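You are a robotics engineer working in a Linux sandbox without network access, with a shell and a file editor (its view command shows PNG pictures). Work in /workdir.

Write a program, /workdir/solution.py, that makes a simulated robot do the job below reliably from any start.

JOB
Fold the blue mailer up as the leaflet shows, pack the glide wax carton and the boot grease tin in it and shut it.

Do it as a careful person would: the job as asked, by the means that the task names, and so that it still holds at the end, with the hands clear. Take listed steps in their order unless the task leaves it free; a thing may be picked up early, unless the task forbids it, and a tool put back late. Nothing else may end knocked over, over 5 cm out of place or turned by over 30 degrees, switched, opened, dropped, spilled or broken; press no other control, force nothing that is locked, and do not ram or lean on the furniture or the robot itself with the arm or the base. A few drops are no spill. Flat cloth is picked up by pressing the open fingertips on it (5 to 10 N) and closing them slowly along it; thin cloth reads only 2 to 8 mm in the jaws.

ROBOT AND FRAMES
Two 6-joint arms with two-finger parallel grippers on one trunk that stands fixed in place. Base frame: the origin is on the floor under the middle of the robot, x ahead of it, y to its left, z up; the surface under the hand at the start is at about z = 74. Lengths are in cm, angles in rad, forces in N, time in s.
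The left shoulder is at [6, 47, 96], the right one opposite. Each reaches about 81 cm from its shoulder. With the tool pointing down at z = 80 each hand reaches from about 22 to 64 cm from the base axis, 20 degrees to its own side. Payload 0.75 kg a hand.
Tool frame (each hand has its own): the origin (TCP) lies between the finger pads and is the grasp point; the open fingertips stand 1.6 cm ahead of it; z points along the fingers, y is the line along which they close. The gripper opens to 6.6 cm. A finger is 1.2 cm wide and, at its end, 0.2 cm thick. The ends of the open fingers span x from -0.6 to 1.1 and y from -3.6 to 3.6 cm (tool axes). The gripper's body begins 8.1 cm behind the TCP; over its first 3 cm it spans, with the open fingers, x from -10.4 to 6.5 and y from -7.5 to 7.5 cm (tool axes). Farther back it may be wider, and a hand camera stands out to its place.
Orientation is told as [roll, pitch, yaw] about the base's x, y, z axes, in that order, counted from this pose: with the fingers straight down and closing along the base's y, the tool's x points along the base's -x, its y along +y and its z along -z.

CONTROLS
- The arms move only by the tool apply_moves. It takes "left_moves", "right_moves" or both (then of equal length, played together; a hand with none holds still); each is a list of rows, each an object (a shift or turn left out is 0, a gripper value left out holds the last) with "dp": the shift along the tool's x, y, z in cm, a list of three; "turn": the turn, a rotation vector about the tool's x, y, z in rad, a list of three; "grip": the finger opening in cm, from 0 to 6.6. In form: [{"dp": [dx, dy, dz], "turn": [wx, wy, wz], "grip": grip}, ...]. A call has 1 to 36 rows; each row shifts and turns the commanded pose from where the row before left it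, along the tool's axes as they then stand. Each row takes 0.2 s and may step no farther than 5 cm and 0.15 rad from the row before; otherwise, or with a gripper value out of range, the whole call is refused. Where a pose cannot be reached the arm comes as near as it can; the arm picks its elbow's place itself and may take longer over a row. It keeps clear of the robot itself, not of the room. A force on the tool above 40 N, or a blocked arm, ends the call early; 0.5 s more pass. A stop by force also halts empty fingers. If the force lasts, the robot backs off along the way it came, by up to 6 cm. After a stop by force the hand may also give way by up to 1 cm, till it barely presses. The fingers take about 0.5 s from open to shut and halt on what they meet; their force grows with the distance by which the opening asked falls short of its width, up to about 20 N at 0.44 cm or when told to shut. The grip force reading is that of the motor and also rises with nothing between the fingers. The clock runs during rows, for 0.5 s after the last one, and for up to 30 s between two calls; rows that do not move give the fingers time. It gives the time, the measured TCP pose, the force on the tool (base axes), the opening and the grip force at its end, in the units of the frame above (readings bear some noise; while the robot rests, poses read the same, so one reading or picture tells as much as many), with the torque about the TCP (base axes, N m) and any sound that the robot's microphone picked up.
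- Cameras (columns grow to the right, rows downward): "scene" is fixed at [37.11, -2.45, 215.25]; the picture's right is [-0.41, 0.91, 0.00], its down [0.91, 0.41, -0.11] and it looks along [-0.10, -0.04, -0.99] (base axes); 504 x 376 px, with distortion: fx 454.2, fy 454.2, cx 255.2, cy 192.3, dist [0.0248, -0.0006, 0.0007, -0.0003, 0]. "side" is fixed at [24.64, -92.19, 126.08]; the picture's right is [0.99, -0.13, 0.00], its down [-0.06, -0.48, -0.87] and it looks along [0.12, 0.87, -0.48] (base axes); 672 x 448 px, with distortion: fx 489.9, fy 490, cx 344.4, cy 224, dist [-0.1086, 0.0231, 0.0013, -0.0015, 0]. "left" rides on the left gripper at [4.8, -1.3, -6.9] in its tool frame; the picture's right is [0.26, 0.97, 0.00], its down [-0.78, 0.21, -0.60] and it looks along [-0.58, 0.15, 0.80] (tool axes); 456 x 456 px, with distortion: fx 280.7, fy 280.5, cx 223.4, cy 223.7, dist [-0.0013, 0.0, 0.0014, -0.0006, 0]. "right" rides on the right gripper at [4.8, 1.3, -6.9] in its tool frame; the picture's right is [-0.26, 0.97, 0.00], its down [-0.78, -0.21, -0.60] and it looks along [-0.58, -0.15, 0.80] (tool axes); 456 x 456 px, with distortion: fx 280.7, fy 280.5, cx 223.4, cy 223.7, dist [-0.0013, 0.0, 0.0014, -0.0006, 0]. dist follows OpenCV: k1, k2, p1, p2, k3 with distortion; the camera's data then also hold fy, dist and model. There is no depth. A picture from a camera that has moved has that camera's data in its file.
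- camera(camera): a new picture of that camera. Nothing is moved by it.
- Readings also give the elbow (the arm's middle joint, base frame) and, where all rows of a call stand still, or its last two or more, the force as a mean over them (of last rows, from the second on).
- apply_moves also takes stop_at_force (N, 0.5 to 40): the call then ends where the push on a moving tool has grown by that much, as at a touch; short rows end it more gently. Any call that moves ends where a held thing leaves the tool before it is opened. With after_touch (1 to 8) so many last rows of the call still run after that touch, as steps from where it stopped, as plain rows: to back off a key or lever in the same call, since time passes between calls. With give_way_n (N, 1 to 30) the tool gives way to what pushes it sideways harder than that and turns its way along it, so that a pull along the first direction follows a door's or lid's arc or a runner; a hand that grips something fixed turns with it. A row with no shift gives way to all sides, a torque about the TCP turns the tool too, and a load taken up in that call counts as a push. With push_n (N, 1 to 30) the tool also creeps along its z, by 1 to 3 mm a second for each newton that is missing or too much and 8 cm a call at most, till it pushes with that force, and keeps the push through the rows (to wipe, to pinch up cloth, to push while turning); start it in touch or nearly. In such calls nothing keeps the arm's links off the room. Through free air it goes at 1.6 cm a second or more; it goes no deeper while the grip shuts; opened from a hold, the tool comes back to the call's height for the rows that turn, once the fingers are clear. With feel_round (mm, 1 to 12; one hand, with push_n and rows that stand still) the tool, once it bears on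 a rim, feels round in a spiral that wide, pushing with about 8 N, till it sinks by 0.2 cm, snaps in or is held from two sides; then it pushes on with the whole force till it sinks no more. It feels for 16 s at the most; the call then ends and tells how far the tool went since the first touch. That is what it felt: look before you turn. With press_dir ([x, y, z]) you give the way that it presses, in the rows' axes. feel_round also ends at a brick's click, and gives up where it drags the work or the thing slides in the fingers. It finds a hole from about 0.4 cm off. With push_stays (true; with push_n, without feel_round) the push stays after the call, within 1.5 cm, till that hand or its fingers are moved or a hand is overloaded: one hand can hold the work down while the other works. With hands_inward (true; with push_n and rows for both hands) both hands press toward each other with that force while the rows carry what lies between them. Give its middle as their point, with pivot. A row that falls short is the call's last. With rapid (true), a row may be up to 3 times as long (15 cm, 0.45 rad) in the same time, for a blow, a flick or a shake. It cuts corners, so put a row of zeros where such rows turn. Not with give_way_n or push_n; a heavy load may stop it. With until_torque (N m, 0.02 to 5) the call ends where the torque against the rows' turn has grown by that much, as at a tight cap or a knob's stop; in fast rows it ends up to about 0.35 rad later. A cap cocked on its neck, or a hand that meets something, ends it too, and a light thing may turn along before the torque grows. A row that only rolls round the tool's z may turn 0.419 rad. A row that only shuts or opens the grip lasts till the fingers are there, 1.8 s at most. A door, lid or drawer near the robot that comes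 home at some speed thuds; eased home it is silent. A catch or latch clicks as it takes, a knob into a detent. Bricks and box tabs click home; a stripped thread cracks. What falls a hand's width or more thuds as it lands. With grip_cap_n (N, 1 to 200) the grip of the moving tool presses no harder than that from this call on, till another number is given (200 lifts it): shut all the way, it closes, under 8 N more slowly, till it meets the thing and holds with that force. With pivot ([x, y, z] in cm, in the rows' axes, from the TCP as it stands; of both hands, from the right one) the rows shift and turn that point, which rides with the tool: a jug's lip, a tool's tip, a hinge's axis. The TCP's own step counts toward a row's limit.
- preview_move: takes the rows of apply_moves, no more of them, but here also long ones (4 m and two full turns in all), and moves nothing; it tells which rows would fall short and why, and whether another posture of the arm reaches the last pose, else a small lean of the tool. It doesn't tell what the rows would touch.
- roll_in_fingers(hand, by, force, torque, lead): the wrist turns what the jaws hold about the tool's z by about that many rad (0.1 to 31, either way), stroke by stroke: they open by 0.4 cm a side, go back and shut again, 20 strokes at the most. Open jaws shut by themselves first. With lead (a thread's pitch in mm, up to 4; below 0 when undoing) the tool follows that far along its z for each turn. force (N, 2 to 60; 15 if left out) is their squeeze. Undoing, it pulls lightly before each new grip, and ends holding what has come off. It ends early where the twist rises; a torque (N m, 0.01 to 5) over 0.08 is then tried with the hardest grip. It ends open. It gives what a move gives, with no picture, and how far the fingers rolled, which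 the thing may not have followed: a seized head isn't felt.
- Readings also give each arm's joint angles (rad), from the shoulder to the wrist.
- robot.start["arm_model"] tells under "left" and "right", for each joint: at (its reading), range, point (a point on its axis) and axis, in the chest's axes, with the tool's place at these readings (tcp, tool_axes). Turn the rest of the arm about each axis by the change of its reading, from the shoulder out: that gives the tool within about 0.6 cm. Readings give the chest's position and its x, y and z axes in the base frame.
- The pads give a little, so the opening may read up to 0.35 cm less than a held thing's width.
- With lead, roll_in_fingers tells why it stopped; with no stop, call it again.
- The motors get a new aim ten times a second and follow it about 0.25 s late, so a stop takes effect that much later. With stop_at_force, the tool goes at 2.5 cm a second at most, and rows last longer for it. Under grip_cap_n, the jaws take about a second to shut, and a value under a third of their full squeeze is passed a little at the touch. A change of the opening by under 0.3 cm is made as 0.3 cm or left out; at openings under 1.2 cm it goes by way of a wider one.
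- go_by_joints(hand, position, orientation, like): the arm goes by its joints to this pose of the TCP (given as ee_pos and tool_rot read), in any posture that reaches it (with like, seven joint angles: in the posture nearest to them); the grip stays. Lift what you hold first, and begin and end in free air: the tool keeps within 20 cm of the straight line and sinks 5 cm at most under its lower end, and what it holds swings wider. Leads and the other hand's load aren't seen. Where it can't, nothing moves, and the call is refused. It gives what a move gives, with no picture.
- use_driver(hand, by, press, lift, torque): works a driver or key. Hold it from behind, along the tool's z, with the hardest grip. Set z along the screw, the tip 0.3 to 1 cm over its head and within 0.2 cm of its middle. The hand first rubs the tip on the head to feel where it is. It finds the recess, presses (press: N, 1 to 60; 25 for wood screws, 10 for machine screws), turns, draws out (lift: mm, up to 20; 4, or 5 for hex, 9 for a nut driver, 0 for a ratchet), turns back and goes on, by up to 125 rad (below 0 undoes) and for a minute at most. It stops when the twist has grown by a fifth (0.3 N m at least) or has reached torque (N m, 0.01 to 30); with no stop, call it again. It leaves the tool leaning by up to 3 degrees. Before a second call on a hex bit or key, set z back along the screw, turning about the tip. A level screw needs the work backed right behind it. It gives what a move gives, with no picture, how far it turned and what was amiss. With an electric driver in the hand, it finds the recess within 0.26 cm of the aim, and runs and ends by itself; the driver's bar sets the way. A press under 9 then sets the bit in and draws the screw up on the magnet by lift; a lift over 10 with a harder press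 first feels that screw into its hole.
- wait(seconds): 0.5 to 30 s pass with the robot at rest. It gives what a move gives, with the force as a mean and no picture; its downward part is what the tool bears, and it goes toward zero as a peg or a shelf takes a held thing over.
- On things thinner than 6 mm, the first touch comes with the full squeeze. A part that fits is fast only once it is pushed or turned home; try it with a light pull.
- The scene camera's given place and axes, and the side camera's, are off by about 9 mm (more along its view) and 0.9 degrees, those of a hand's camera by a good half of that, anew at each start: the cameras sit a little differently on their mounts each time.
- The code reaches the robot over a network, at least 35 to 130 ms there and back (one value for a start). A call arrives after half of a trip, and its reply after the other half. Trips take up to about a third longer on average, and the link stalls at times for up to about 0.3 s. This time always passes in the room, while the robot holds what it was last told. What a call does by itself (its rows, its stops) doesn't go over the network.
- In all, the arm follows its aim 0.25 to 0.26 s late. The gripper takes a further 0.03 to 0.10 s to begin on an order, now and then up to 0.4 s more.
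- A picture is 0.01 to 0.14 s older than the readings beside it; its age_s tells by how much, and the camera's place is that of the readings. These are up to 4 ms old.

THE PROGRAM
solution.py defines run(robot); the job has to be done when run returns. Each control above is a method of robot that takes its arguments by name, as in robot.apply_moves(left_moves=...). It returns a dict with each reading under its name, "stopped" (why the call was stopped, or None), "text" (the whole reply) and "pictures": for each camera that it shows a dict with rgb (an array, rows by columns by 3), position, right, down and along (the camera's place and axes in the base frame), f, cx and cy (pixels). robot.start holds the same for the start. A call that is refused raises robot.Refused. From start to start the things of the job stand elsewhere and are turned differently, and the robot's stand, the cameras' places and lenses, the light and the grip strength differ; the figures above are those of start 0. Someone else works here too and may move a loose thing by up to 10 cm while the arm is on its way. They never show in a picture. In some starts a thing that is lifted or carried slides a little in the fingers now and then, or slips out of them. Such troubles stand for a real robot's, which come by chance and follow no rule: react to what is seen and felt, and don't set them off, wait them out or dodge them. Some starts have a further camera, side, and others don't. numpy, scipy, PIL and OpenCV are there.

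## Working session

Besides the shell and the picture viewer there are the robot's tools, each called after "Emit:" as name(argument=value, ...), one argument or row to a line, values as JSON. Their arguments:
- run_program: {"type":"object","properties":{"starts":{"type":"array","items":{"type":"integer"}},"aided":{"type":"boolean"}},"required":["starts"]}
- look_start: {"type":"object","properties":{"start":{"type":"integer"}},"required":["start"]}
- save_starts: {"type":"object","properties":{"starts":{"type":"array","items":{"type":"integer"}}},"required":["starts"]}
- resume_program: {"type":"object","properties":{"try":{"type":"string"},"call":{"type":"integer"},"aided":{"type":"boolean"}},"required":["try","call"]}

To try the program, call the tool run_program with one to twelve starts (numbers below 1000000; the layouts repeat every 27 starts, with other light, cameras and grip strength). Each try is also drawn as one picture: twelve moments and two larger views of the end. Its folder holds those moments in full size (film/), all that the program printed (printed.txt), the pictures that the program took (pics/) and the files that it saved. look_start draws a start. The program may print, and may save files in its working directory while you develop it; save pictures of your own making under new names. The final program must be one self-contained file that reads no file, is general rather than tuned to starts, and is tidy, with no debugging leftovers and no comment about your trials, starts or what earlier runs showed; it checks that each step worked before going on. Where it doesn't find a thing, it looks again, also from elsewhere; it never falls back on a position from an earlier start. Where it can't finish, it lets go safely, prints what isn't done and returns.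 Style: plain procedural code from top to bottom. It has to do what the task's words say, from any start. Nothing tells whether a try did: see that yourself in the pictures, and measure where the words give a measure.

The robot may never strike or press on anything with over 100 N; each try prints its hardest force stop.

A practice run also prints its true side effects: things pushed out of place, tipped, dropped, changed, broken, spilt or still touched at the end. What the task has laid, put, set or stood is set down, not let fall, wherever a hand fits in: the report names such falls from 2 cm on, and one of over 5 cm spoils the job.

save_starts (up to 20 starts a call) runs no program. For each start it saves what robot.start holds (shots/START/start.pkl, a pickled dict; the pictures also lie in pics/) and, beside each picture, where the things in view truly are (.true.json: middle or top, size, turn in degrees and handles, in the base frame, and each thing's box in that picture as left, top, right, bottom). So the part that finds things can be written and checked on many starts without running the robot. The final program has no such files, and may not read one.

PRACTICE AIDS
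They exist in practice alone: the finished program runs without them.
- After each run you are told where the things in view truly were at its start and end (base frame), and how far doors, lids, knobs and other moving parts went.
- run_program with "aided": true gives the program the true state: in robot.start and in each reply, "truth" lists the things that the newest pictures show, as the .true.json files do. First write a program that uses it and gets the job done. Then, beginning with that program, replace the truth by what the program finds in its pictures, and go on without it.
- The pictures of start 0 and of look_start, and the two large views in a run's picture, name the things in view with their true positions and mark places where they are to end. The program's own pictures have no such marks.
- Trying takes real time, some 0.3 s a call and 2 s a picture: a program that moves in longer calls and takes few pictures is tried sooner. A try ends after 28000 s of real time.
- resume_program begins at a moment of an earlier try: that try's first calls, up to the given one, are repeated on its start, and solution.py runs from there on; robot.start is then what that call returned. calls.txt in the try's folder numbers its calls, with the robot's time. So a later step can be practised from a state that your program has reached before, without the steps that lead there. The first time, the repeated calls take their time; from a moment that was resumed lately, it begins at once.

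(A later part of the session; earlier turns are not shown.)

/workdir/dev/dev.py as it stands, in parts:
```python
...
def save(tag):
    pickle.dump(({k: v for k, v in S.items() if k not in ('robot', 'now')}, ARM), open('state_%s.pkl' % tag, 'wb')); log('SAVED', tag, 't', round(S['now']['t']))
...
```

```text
truly, parts that move: blue mailer right inner wall turns from 90 (shut) to 0 (open) degrees: 0 at the start, -0.1 to 99 on the way, 93.6 at the end; blue mailer right wall top turns from 90 (shut) to 0 (open) degrees: 0 at the start, 0 to 98.3 on the way, 85.8 at the end; blue mailer right outer wall turns from 90 (shut) to 0 (open) degrees: -0 at the start, -0 to 90.4 on the way, 89.6 at the end; blue mailer left back ear turns from 90 (shut) to 0 (open) degrees: 0 at the start, 0 to 154.4 on the way, 89.5 at the end; blue mailer right front ear turns from 90 (shut) to 0 (open) degrees: -0 at the start, -13.7 to 146.5 on the way, 89.5 at the end; blue mailer left outer wall turns from 90 (shut) to 0 (open) degrees: -0 at the start, -0 to 90.4 on the way, 89.6 at the end; blue mailer left wall top turns from 90 (shut) to 0 (open) degrees: 0 at the start, 0 to 99.4 on the way, 83.7 at the end; blue mailer right back ear turns from 90 (shut) to 0 (open) degrees: 0 at the start, 0 to 152.3 on the way, 89.5 at the end
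The mailer is folded, packed and shut.

start 140: the program ran to its end; ended at 1238 s after 610 calls; force stops 0; side effects: none; picture: runs/065_start140/film.png
truly, at the start (base frame, cm): blue mailer middle [34.7, -2.7, 74.1], turned -87.0 degrees; glide wax carton middle [32.6, 30.7, 74.9], turned 160.0 degrees; blue mailer inside top [35.1, -2.7, 74.3], turned -87.0 degrees; boot grease tin middle [45.3, -34.6, 74.9], turned 22.0 degrees; blue mailer right wall top middle [35.6, -18.7, 74.1], turned to 0.0 degrees (shut 90.0, open 0.0); blue mailer right outer wall middle [35.4, -15.2, 74.1], turned to -0.0 degrees (shut 90.0, open 0.0); blue mailer right inner wall middle [35.8, -22.1, 74.1], turned to 0.0 degrees (shut 90.0, open 0.0); blue mailer right back ear middle [44.0, -13.7, 74.1], turned to 0.0 degrees (shut 90.0, open 0.0); blue mailer left inner wall middle [33.6, 16.6, 74.1], turned to 0.0 degrees (shut 90.0, open 0.0); blue mailer left wall top middle [33.7, 13.2, 74.1], turned to 0.0 degrees (shut 90.0, open 0.0); blue mailer left outer wall middle [33.9, 9.7, 74.1], turned to -0.0 degrees (shut 90.0, open 0.0); blue mailer left back ear middle [42.7, 9.2, 74.1], turned to 0.0 degrees (shut 90.0, open 0.0); blue mailer right front ear middle [26.7, -14.7, 74.1], turned to -0.0 degrees (shut 90.0, open 0.0); blue mailer right lid wing middle [52.7, -12.3, 74.1], turned to 0.0 degrees (shut 90.0, open 0.0); blue mailer back wall middle [43.5, -2.2, 74.1], turned to -0.0 degrees (shut 90.0, open 0.0); blue mailer left front ear middle [25.4, 8.2, 74.1], turned to -0.0 degrees (shut 90.0, open 0.0)
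truly, at the end (base frame, cm): blue mailer middle [33.1, 1.2, 74.1], turned -85.0 degrees; glide wax carton middle [33.1, 5.0, 75.2], turned 6.0 degrees; blue mailer inside top [33.5, 1.2, 74.3], turned -85.0 degrees; boot grease tin middle [34.0, -1.7, 75.2], turned 66.0 degrees; blue mailer left wall top middle [32.4, 10.2, 80.5], turned to 84.1 degrees (shut 90.0, open 0.0); blue mailer left outer wall middle [32.3, 10.5, 77.3], turned to 89.6 degrees (shut 90.0, open 0.0); blue mailer left back ear middle [35.4, 10.4, 77.1], turned to 89.5 degrees (shut 90.0, open 0.0); blue mailer left inner wall middle [32.4, 9.8, 77.4], turned to 95.2 degrees (shut 90.0, open 0.0); blue mailer left front ear middle [29.2, 9.9, 77.2], turned to 89.5 degrees (shut 90.0, open 0.0); blue mailer left lid wing middle [32.6, 8.8, 78.0], turned to 103.2 degrees (shut 90.0, open 0.0); blue mailer right wall top middle [33.9, -7.8, 80.5], turned to 82.7 degrees (shut 90.0, open 0.0); blue mailer right outer wall middle [33.9, -8.1, 77.3], turned to 89.6 degrees (shut 90.0, open 0.0); blue mailer right front ear middle [30.7, -8.1, 77.2], turned to 89.5 degrees (shut 90.0, open 0.0); blue mailer right inner wall middle [33.9, -7.4, 77.4], turned to 96.6 degrees (shut 90.0, open 0.0); blue mailer right back ear middle [37.0, -7.5, 77.1], turned to 89.5 degrees (shut 90.0, open 0.0); blue mailer right lid wing middle [33.9, -6.4, 78.0], turned to 103.2 degrees (shut 90.0, open 0.0)
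truly, parts that move: blue mailer right wall top turns from 90 (shut) to 0 (open) degrees: 0 at the start, -0.4 to 98.7 on the way, 82.7 at the end; blue mailer right outer wall turns from 90 (shut) to 0 (open) degrees: -0 at the start, -0 to 90.4 on the way, 89.6 at the end; blue mailer right inner wall turns from 90 (shut) to 0 (open) degrees: 0 at the start, -0.8 to 109.7 on the way, 96.6 at the end; blue mailer right back ear turns from 90 (shut) to 0 (open) degrees: 0 at the start, 0 to 150.5 on the way, 89.5 at the end; blue mailer left inner wall turns from 90 (shut) to 0 (open) degrees: 0 at the start, 0 to 98.8 on the way, 95.2 at the end; blue mailer left wall top turns from 90 (shut) to 0 (open) degrees: 0 at the start, 0 to 99.4 on the way, 84.1 at the end; blue mailer left outer wall turns from 90 (shut) to 0 (open) degrees: -0 at the start, -0 to 90.4 on the way, 89.6 at the end; blue mailer left back ear turns from 90 (shut) to 0 (open) degrees: 0 at the start, 0 to 158 on the way, 89.5 at the end
The mailer is folded, packed and shut.
```

```bash
cd /workdir && cmp solution.py old/clean_064.py && echo same && python3 -c "
from PIL import Image, ImageDraw
import glob, numpy as np, cv2
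W=Image.new('RGB',(6*260,4*220),'black')
op=lambda f: Image.open(f).convert('RGB')
for k,s in enumerate(range(129,141)):
    fs=sorted(glob.glob(f'runs/065_start{s}/film/*'))
    last=op(fs[-1]); a=np.array(last)
    hsv=cv2.cvtColor(a,cv2.COLOR_RGB2HSV)
    prev=op(fs[-2])
    d=np.abs(a.astype(int)-np.array(op(fs[0])).astype(int)).sum(2)>60
    m=((hsv[...,0]>95)&(hsv[...,0]<120)&(hsv[...,1]>110)&d).astype(np.uint8)
    m=cv2.dilate(m,np.ones((9,9),np.uint8))
    n,l,st,c=cv2.connectedComponentsWithStats(m)
    i=1+np.argmax(st[1:,4]); cx,cy=c[i]
    box=(int(cx-78),int(cy-66),int(cx+78),int(cy+66))
    for j,im in enumerate((prev,last)):
        t=im.crop(box).resize((260,220),Image.LANCZOS)
        ImageDraw.Draw(t).text((3,3),f'{s} '+fs[-2+j].split('_')[-1],fill='red')
        W.paste(t,(((k%3)*2+j)*260,(k//3)*220))
W.save('m065.png')
"; cat runs/065_start1*/printed.txt | sort | uniq -c; head -30 runs/065_start135/calls.txt | cut -c1-200
```

```text
same
     12 The mailer is folded, packed and shut.
1 4.8 s apply_moves
2 8.1 s apply_moves
3 8.2 s camera
4 8.4 s camera
5 8.5 s camera
6 8.7 s camera
7 10.6 s apply_moves
8 10.7 s camera
9 14.4 s apply_moves
10 14.5 s camera
11 18.0 s apply_moves
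12 18.1 s camera
13 20.8 s apply_moves
14 20.9 s camera
15 23.6 s apply_moves
16 23.8 s camera
17 25.6 s apply_moves
18 25.8 s camera
19 28.6 s apply_moves
20 28.8 s camera
21 32.2 s apply_moves
22 32.4 s camera
23 34.7 s apply_moves
24 34.8 s camera
25 42.7 s apply_moves
26 42.9 s camera
27 46.9 s apply_moves
28 47.0 s camera
29 49.9 s apply_moves
30 52.0 s apply_moves
```

View /workdir/m065.png

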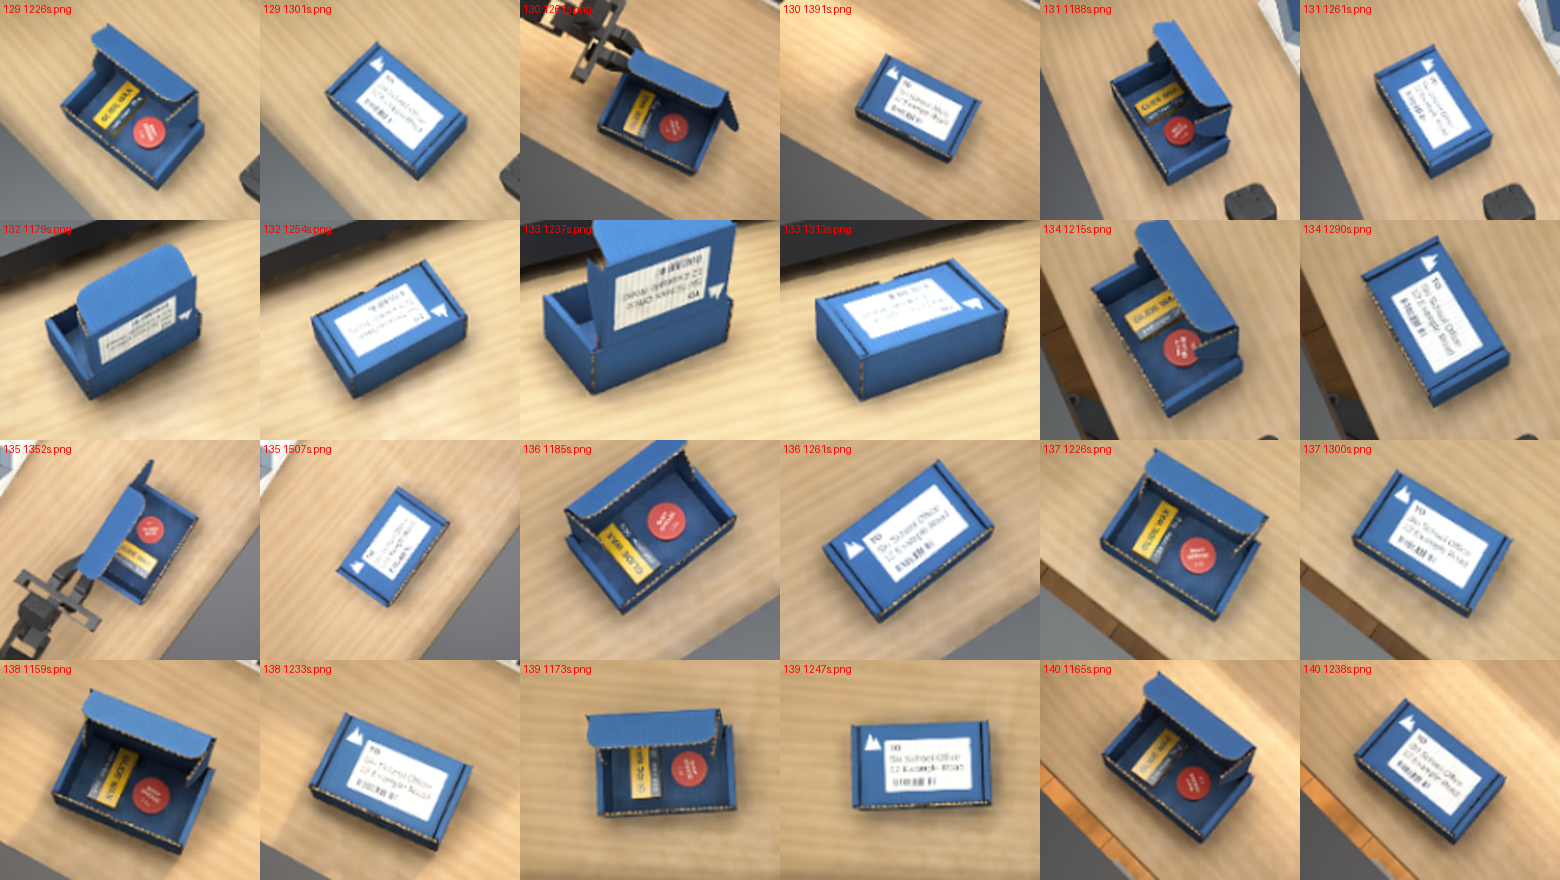

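View /workdir/runs/065_start135/film.png

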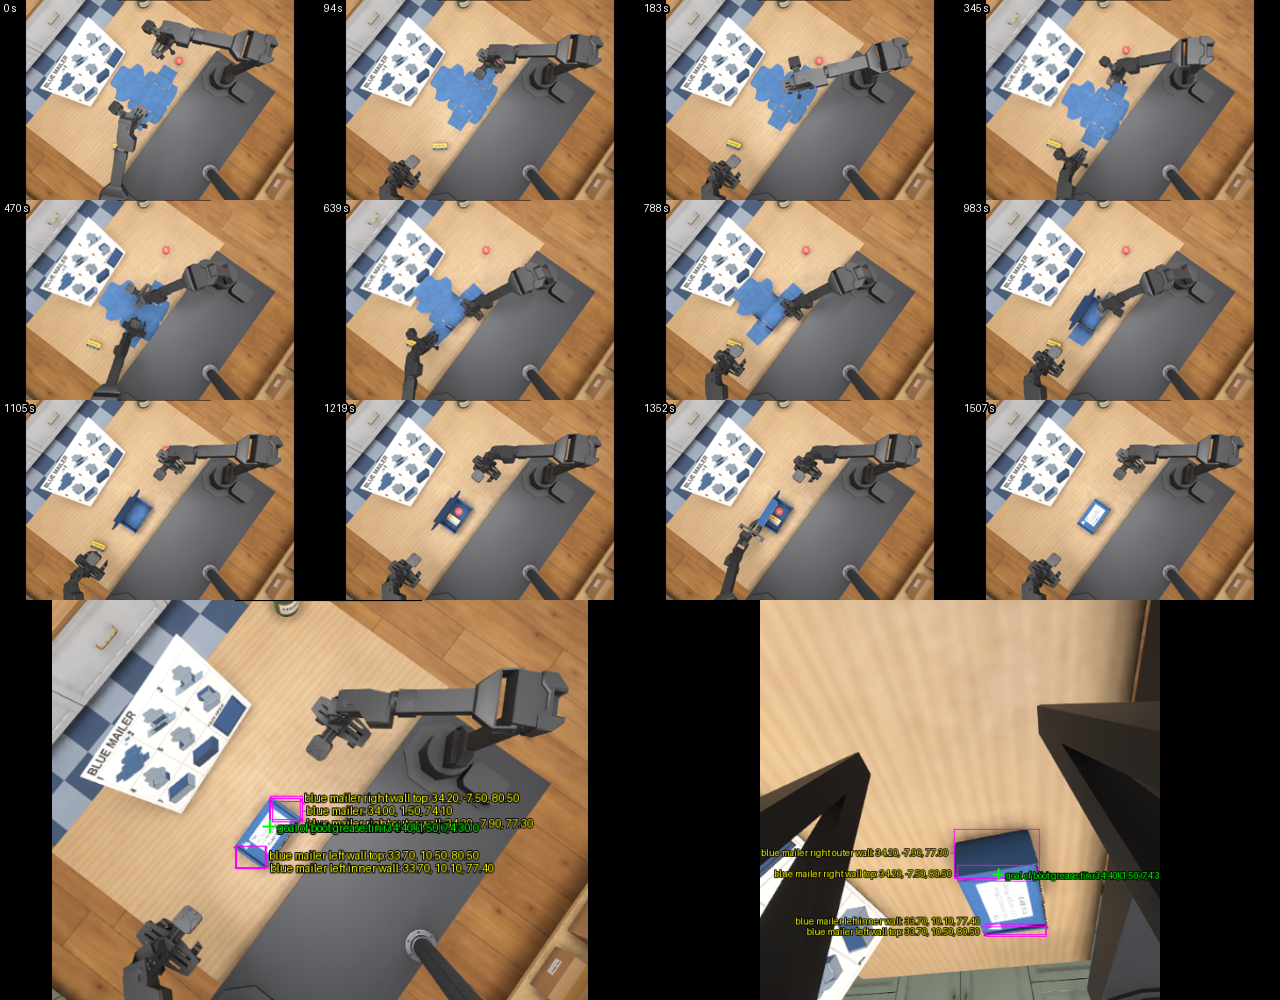

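Emit:
run_program(
  starts=[141,142,143],
  aided=false,
)

```text
start 141: the program ran to its end; ended at 1366 s after 666 calls; force stops 0; side effects: none; picture: runs/066_start141/film.png
truly, at the start (base frame, cm): blue mailer middle [28.4, -14.1, 74.1], turned -60.0 degrees; glide wax carton middle [57.3, 23.0, 74.9], turned 116.0 degrees; blue mailer inside top [28.8, -13.9, 74.3], turned -60.0 degrees; boot grease tin middle [37.0, -44.0, 74.9], turned 176.0 degrees; blue mailer left back ear middle [30.1, 0.2, 74.1], turned to 0.0 degrees (shut 90.0, open 0.0); blue mailer right inner wall middle [38.2, -30.8, 74.1], turned to 0.0 degrees (shut 90.0, open 0.0); blue mailer left wall top middle [20.3, -0.3, 74.1], turned to 0.0 degrees (shut 90.0, open 0.0); blue mailer left outer wall middle [22.1, -3.3, 74.1], turned to -0.0 degrees (shut 90.0, open 0.0); blue mailer right wall top middle [36.5, -27.9, 74.1], turned to 0.0 degrees (shut 90.0, open 0.0); blue mailer left lid wing middle [38.2, 3.8, 74.1], turned to 0.0 degrees (shut 90.0, open 0.0); blue mailer left inner wall middle [18.6, 2.7, 74.1], turned to 0.0 degrees (shut 90.0, open 0.0); blue mailer right outer wall middle [34.7, -24.9, 74.1], turned to -0.0 degrees (shut 90.0, open 0.0); blue mailer right front ear middle [26.7, -28.4, 74.1], turned to -0.0 degrees (shut 90.0, open 0.0); blue mailer back wall middle [36.0, -9.6, 74.1], turned to -0.0 degrees (shut 90.0, open 0.0); blue mailer right back ear middle [41.7, -19.6, 74.1], turned to 0.0 degrees (shut 90.0, open 0.0); blue mailer lid middle [43.5, -5.3, 74.1], turned to -0.0 degrees (shut 90.0, open 0.0)
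truly, at the end (base frame, cm): blue mailer middle [33.2, 0.2, 74.1], turned -87.0 degrees; glide wax carton middle [33.6, 4.0, 75.2], turned 4.0 degrees; blue mailer inside top [33.6, 0.3, 74.3], turned -87.0 degrees; boot grease tin middle [33.6, -2.4, 75.2], turned -116.0 degrees; blue mailer left wall top middle [32.8, 9.3, 80.5], turned to 82.1 degrees (shut 90.0, open 0.0); blue mailer right wall top middle [33.6, -8.8, 80.5], turned to 85.4 degrees (shut 90.0, open 0.0); blue mailer left outer wall middle [32.8, 9.6, 77.3], turned to 89.6 degrees (shut 90.0, open 0.0); blue mailer left back ear middle [35.8, 9.4, 77.1], turned to 89.5 degrees (shut 90.0, open 0.0); blue mailer left inner wall middle [32.8, 8.9, 77.4], turned to 97.2 degrees (shut 90.0, open 0.0); blue mailer left front ear middle [29.6, 9.1, 77.2], turned to 89.5 degrees (shut 90.0, open 0.0); blue mailer right outer wall middle [33.6, -9.1, 77.3], turned to 89.6 degrees (shut 90.0, open 0.0); blue mailer left lid wing middle [32.9, 7.9, 78.0], turned to 103.2 degrees (shut 90.0, open 0.0); blue mailer right front ear middle [30.4, -8.9, 77.2], turned to 89.5 degrees (shut 90.0, open 0.0); blue mailer right inner wall middle [33.6, -8.4, 77.4], turned to 93.9 degrees (shut 90.0, open 0.0); blue mailer right back ear middle [36.7, -8.6, 77.1], turned to 89.5 degrees (shut 90.0, open 0.0); blue mailer right lid wing middle [33.6, -7.4, 78.0], turned to 103.2 degrees (shut 90.0, open 0.0)
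truly, parts that move: blue mailer left back ear turns from 90 (shut) to 0 (open) degrees: 0 at the start, 0 to 155.4 on the way, 89.5 at the end; blue mailer right inner wall turns from 90 (shut) to 0 (open) degrees: 0 at the start, 0 to 99.2 on the way, 93.9 at the end; blue mailer left wall top turns from 90 (shut) to 0 (open) degrees: 0 at the start, 0 to 99.3 on the way, 82.1 at the end; blue mailer left outer wall turns from 90 (shut) to 0 (open) degrees: -0 at the start, -0 to 90.4 on the way, 89.6 at the end; blue mailer right wall top turns from 90 (shut) to 0 (open) degrees: 0 at the start, -0.1 to 98.8 on the way, 85.4 at the end; blue mailer left lid wing turns from 90 (shut) to 0 (open) degrees: 0 at the start, 0 to 172 on the way, 103.2 at the end; blue mailer left inner wall turns from 90 (shut) to 0 (open) degrees: 0 at the start, 0 to 106 on the way, 97.2 at the end; blue mailer right outer wall turns from 90 (shut) to 0 (open) degrees: -0 at the start, -0 to 90.4 on the way, 89.6 at the end
The mailer is folded, packed and shut.

start 142: the program ran to its end; ended at 1216 s after 598 calls; force stops 0; side effects: none; picture: runs/066_start142/film.png
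truly, at the start (base frame, cm): blue mailer middle [28.9, -1.3, 74.1], turned -107.0 degrees; glide wax carton middle [33.5, 30.8, 74.9], turned 96.0 degrees; blue mailer inside top [29.3, -1.4, 74.3], turned -107.0 degrees; boot grease tin middle [42.6, -38.5, 74.9], turned -160.0 degrees; blue mailer right back ear middle [33.7, -14.8, 74.1], turned to 0.0 degrees (shut 90.0, open 0.0); blue mailer right outer wall middle [25.2, -13.2, 74.1], turned to -0.0 degrees (shut 90.0, open 0.0); blue mailer left wall top middle [33.6, 14.0, 74.1], turned to 0.0 degrees (shut 90.0, open 0.0); blue mailer right wall top middle [24.1, -16.5, 74.1], turned to 0.0 degrees (shut 90.0, open 0.0); blue mailer left outer wall middle [32.6, 10.7, 74.1], turned to -0.0 degrees (shut 90.0, open 0.0); blue mailer left inner wall middle [34.7, 17.3, 74.1], turned to 0.0 degrees (shut 90.0, open 0.0); blue mailer right inner wall middle [23.1, -19.8, 74.1], turned to 0.0 degrees (shut 90.0, open 0.0); blue mailer right lid wing middle [42.5, -16.5, 74.1], turned to 0.0 degrees (shut 90.0, open 0.0); blue mailer left front ear middle [24.0, 12.3, 74.1], turned to -0.0 degrees (shut 90.0, open 0.0); blue mailer back wall middle [37.3, -3.9, 74.1], turned to -0.0 degrees (shut 90.0, open 0.0); blue mailer left back ear middle [40.6, 7.1, 74.1], turned to 0.0 degrees (shut 90.0, open 0.0); blue mailer right front ear middle [17.2, -9.7, 74.1], turned to -0.0 degrees (shut 90.0, open 0.0)
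truly, at the end (base frame, cm): blue mailer middle [34.6, 0.7, 74.1], turned -85.0 degrees; glide wax carton middle [34.6, 4.2, 75.2], turned 5.0 degrees; blue mailer inside top [35.0, 0.7, 74.3], turned -85.0 degrees; boot grease tin middle [35.3, -2.2, 75.2], turned -117.0 degrees; blue mailer left wall top middle [33.8, 9.7, 80.5], turned to 83.0 degrees (shut 90.0, open 0.0); blue mailer left outer wall middle [33.8, 10.0, 77.3], turned to 89.6 degrees (shut 90.0, open 0.0); blue mailer right wall top middle [35.3, -8.3, 80.5], turned to 85.7 degrees (shut 90.0, open 0.0); blue mailer left back ear middle [36.9, 9.9, 77.1], turned to 89.5 degrees (shut 90.0, open 0.0); blue mailer left inner wall middle [33.9, 9.3, 77.4], turned to 96.3 degrees (shut 90.0, open 0.0); blue mailer left front ear middle [30.7, 9.4, 77.2], turned to 89.5 degrees (shut 90.0, open 0.0); blue mailer left lid wing middle [34.1, 8.4, 78.0], turned to 103.2 degrees (shut 90.0, open 0.0); blue mailer right outer wall middle [35.3, -8.6, 77.3], turned to 89.6 degrees (shut 90.0, open 0.0); blue mailer right inner wall middle [35.3, -7.9, 77.4], turned to 93.6 degrees (shut 90.0, open 0.0); blue mailer right back ear middle [38.4, -8.0, 77.1], turned to 89.5 degrees (shut 90.0, open 0.0); blue mailer right lid wing middle [35.3, -6.9, 78.0], turned to 103.2 degrees (shut 90.0, open 0.0); blue mailer lid middle [34.6, 0.7, 80.2], turned to 91.3 degrees (shut 90.0, open 0.0)
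truly, parts that move: blue mailer right back ear turns from 90 (shut) to 0 (open) degrees: 0 at the start, 0 to 153.8 on the way, 89.5 at the end; blue mailer right outer wall turns from 90 (shut) to 0 (open) degrees: -0 at the start, -0 to 90.4 on the way, 89.6 at the end; blue mailer left wall top turns from 90 (shut) to 0 (open) degrees: 0 at the start, 0 to 98.8 on the way, 83 at the end; blue mailer right wall top turns from 90 (shut) to 0 (open) degrees: 0 at the start, -0.1 to 98.7 on the way, 85.7 at the end; blue mailer left outer wall turns from 90 (shut) to 0 (open) degrees: -0 at the start, -0.2 to 90.4 on the way, 89.6 at the end; blue mailer left inner wall turns from 90 (shut) to 0 (open) degrees: 0 at the start, 0 to 99 on the way, 96.3 at the end; blue mailer right inner wall turns from 90 (shut) to 0 (open) degrees: 0 at the start, -0.3 to 109.5 on the way, 93.6 at the end; blue mailer right lid wing turns from 90 (shut) to 0 (open) degrees: 0 at the start, 0 to 172 on the way, 103.2 at the end
The mailer is folded, packed and shut.

start 143: the program ran to its end; ended at 1272 s after 646 calls; force stops 0; side effects: none; picture: runs/066_start143/film.png
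truly, at the start (base frame, cm): blue mailer middle [33.9, -4.4, 74.1], turned -108.0 degrees; glide wax carton middle [35.9, 27.5, 74.9], turned 83.0 degrees; blue mailer inside top [34.3, -4.5, 74.3], turned -108.0 degrees; boot grease tin middle [43.9, -29.7, 74.9], turned -32.0 degrees; blue mailer left front ear middle [29.2, 9.2, 74.1], turned to -0.0 degrees (shut 90.0, open 0.0); blue mailer left wall top middle [38.8, 10.8, 74.1], turned to 0.0 degrees (shut 90.0, open 0.0); blue mailer left outer wall middle [37.7, 7.5, 74.1], turned to -0.0 degrees (shut 90.0, open 0.0); blue mailer left inner wall middle [39.9, 14.1, 74.1], turned to 0.0 degrees (shut 90.0, open 0.0); blue mailer right lid wing middle [47.3, -19.8, 74.1], turned to 0.0 degrees (shut 90.0, open 0.0); blue mailer right back ear middle [38.6, -18.0, 74.1], turned to 0.0 degrees (shut 90.0, open 0.0); blue mailer left back ear middle [45.7, 3.9, 74.1], turned to 0.0 degrees (shut 90.0, open 0.0); blue mailer front wall middle [25.6, -1.7, 74.1], turned to 0.0 degrees (shut 90.0, open 0.0); blue mailer right wall top middle [29.0, -19.6, 74.1], turned to 0.0 degrees (shut 90.0, open 0.0); blue mailer right outer wall middle [30.1, -16.3, 74.1], turned to -0.0 degrees (shut 90.0, open 0.0); blue mailer right inner wall middle [28.0, -22.9, 74.1], turned to 0.0 degrees (shut 90.0, open 0.0); blue mailer lid middle [50.5, -9.7, 74.1], turned to -0.0 degrees (shut 90.0, open 0.0)
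truly, at the end (base frame, cm): blue mailer middle [33.5, 1.3, 74.1], turned -85.0 degrees; glide wax carton middle [33.5, 4.9, 75.2], turned 7.0 degrees; blue mailer inside top [33.9, 1.3, 74.3], turned -85.0 degrees; boot grease tin middle [33.8, -1.4, 75.2], turned 12.0 degrees; blue mailer left wall top middle [32.7, 10.2, 80.5], turned to 82.0 degrees (shut 90.0, open 0.0); blue mailer left outer wall middle [32.6, 10.6, 77.3], turned to 89.6 degrees (shut 90.0, open 0.0); blue mailer right wall top middle [34.3, -7.7, 80.5], turned to 81.2 degrees (shut 90.0, open 0.0); blue mailer left back ear middle [35.8, 10.5, 77.1], turned to 89.5 degrees (shut 90.0, open 0.0); blue mailer left inner wall middle [32.7, 9.9, 77.4], turned to 97.3 degrees (shut 90.0, open 0.0); blue mailer left front ear middle [29.5, 9.9, 77.2], turned to 89.5 degrees (shut 90.0, open 0.0); blue mailer left lid wing middle [32.9, 8.9, 78.0], turned to 103.2 degrees (shut 90.0, open 0.0); blue mailer right outer wall middle [34.4, -8.1, 77.3], turned to 89.6 degrees (shut 90.0, open 0.0); blue mailer right front ear middle [31.2, -8.0, 77.2], turned to 89.5 degrees (shut 90.0, open 0.0); blue mailer right inner wall middle [34.3, -7.3, 77.5], turned to 98.1 degrees (shut 90.0, open 0.0); blue mailer right back ear middle [37.4, -7.4, 77.1], turned to 89.5 degrees (shut 90.0, open 0.0); blue mailer right lid wing middle [34.3, -6.4, 78.0], turned to 103.2 degrees (shut 90.0, open 0.0)
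truly, parts that move: blue mailer left front ear turns from 90 (shut) to 0 (open) degrees: -0 at the start, -13 to 140.6 on the way, 89.5 at the end; blue mailer left wall top turns from 90 (shut) to 0 (open) degrees: 0 at the start, 0 to 99.1 on the way, 82 at the end; blue mailer left outer wall turns from 90 (shut) to 0 (open) degrees: -0 at the start, -0.1 to 90.4 on the way, 89.6 at the end; blue mailer left inner wall turns from 90 (shut) to 0 (open) degrees: 0 at the start, 0 to 99.9 on the way, 97.3 at the end; blue mailer right lid wing turns from 90 (shut) to 0 (open) degrees: 0 at the start, 0 to 172 on the way, 103.2 at the end; blue mailer right back ear turns from 90 (shut) to 0 (open) degrees: 0 at the start, 0 to 156.8 on the way, 89.5 at the end; blue mailer left back ear turns from 90 (shut) to 0 (open) degrees: 0 at the start, 0 to 153.7 on the way, 89.5 at the end; blue mailer front wall turns from 90 (shut) to 0 (open) degrees: 0 at the start, 0 to 142.6 on the way, 89.3 at the end
The mailer is folded, packed and shut.
```

```bash
cd /workdir && grep -nE "truth|open\(|imwrite|imread|pickle|\.save\(|DEBUG|log\(|trial|earlier run|start [0-9]+" solution.py | head -20; echo ---; grep -n "print(" solution.py; echo ---; grep -nE "^(import|from) " solution.py; echo ---; sed -n 1,30p solution.py; echo ...; tail -75 solution.py
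```

```text
256:    r, g, b = np.log(cv2.GaussianBlur(rgb.astype(np.float32), (0, 0), 0.6) + 6).transpose(2, 0, 1)
---
1829:            print('The %s hand is not clear: %s.' % (h, why))
1839:            print('Stopped, as %s. Not done: %s.' % (why, '; '.join(what for _, what in STEPS[i:])))
1841:    print('The mailer is folded, packed and shut.')
---
8:import re
10:import numpy as np
11:import cv2
12:from scipy.ndimage import map_coordinates
13:from scipy.spatial.transform import Rotation
---
"""Fold the blue mailer up, pack the glide wax carton and the boot grease tin in it, and shut it.

The arms and cameras are first calibrated against the flat blank. From then on, a model of the
mailer's panels is fitted to the pictures after each fold; it tells whether the fold has held and
where the fingers go next. Lengths are in cm and forces in N. The angles of creases and stances
are in degrees; joint angles and the turn of a place (x, y, turn) are in rad.
"""
import re

import numpy as np
import cv2
from scipy.ndimage import map_coordinates
from scipy.spatial.transform import Rotation


# ---------------------------------------------------------------- geometry

HANDS = ('left', 'right')
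SIDE = {'left': 1, 'right': -1}
OTHER = {'left': 'right', 'right': 'left'}
JOINTS = [0, 1, 3, 4, 5, 6]    # those of the seven readings that move
DOWN = np.diag([-1.0, 1.0, -1.0])
EX, EY, EZ = np.eye(3)
TABLE = 74.0
OPEN = 6.6

S = {}      # the robot, its last reading and all that has been found out
ARM = {}    # for each hand: its model, its calibration and its command


...


def lock_sides():
    lock_side('right')
    let_go('left')
    slide_to('right', [35, 0, 0.1], 8)
    lock_side('left')
    let_go('right', 2.5, 8)
    stand_by('right', 90)
    slide_to('left', [33, 0, 0.06])
    let_go('left', 2.5, 8)
    fix_angles(dict(front=90, back=90))
    observe('left')


def pack_things():
    for h in HANDS:
        pack(h)
        stand_by(h, 90)


def fold_lid():
    hold_lid('right')
    slide_to('right', [32.5, 0, 0.08])
    observe('left')
    bend_flap('left')
    squeeze_wing('left')
    pause(5)
    let_go('right', 3.5, 10)
    observe('right')
    squeeze_wing('right')
    pause(12)
    for h in HANDS:
        ease_off_wing(h)
        stand_by(h, 90)
    observe('left', {'left wing': 103, 'right wing': 103})


def shut_mailer():
    shut_lid('left')
    stand_by('left', 90)


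STEPS = [(get_ready, 'finding the blank'),
         (clear_table, 'lining the blank up'),
         (raise_walls, 'raising the front and back walls'),
         (fold_ears, 'folding the ears in'),
         (lock_sides, 'rolling the side walls'),
         (pack_things, 'packing the carton and the tin'),
         (fold_lid, "folding the lid's wings and flap"),
         (shut_mailer, 'shutting the lid')]


def clear_hands():
    """Open both hands and take them away from the mailer."""
    for h in HANDS:
        try:
            take_over(h)
            set_grip(h, min(OPEN, S['now'][h + '_opening'] + 2))
            leave(h)
            stand_by(h, 90)
        except (Trouble, S['robot'].Refused) as why:
            print('The %s hand is not clear: %s.' % (h, why))


def run(robot):
    set_up(robot)
    for i, (step, _) in enumerate(STEPS):
        try:
            step()
        except (Trouble, robot.Refused, np.linalg.LinAlgError) as why:
            clear_hands()
            print('Stopped, as %s. Not done: %s.' % (why, '; '.join(what for _, what in STEPS[i:])))
            return
    print('The mailer is folded, packed and shut.')
```

```bash
cd /workdir && cmp solution.py runs/066_start143/solution.py && echo same && python3 -c "
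from PIL import Image, ImageDraw
import glob
W=Image.new('RGB',(3*640,2*400),'black')
for k,s in enumerate((141,142,143)):
    fs=sorted(glob.glob(f'runs/066_start{s}/film/*'))
    for j in (0,1):
        t=Image.open(fs[-2+j]).convert('RGB').resize((640,400))
        ImageDraw.Draw(t).text((3,3),f'{s} '+fs[-2+j].split('_')[-1],fill='red')
        W.paste(t,(k*640,j*400))
W.save('m066.png')
"
```

```text
same
```

View /workdir/m066.png

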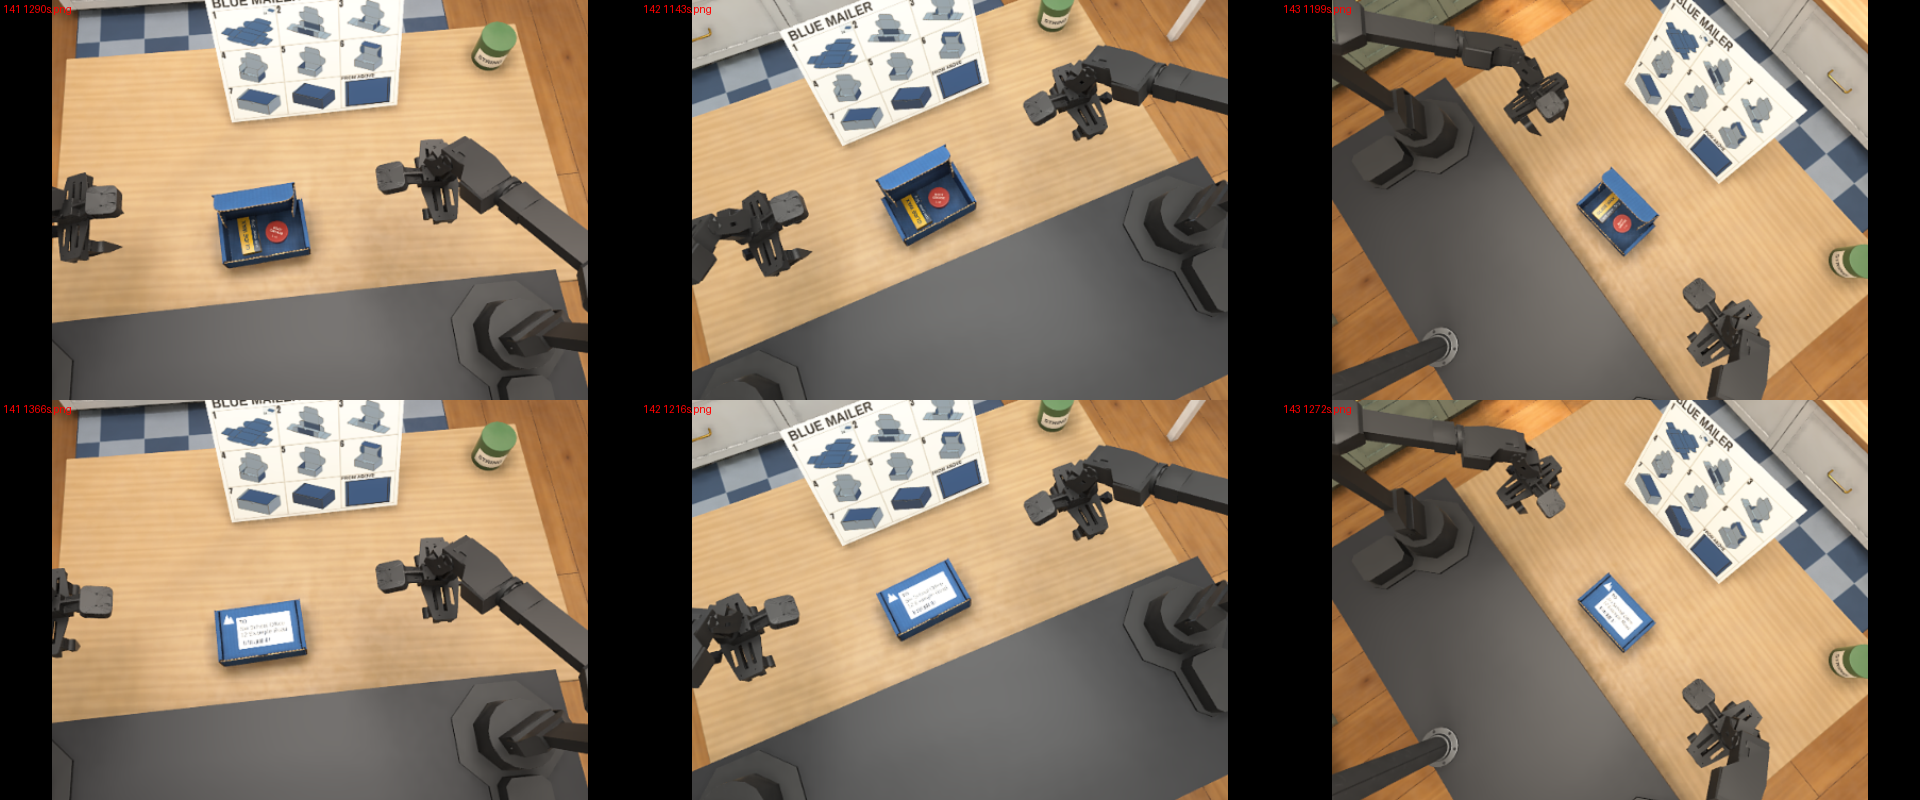

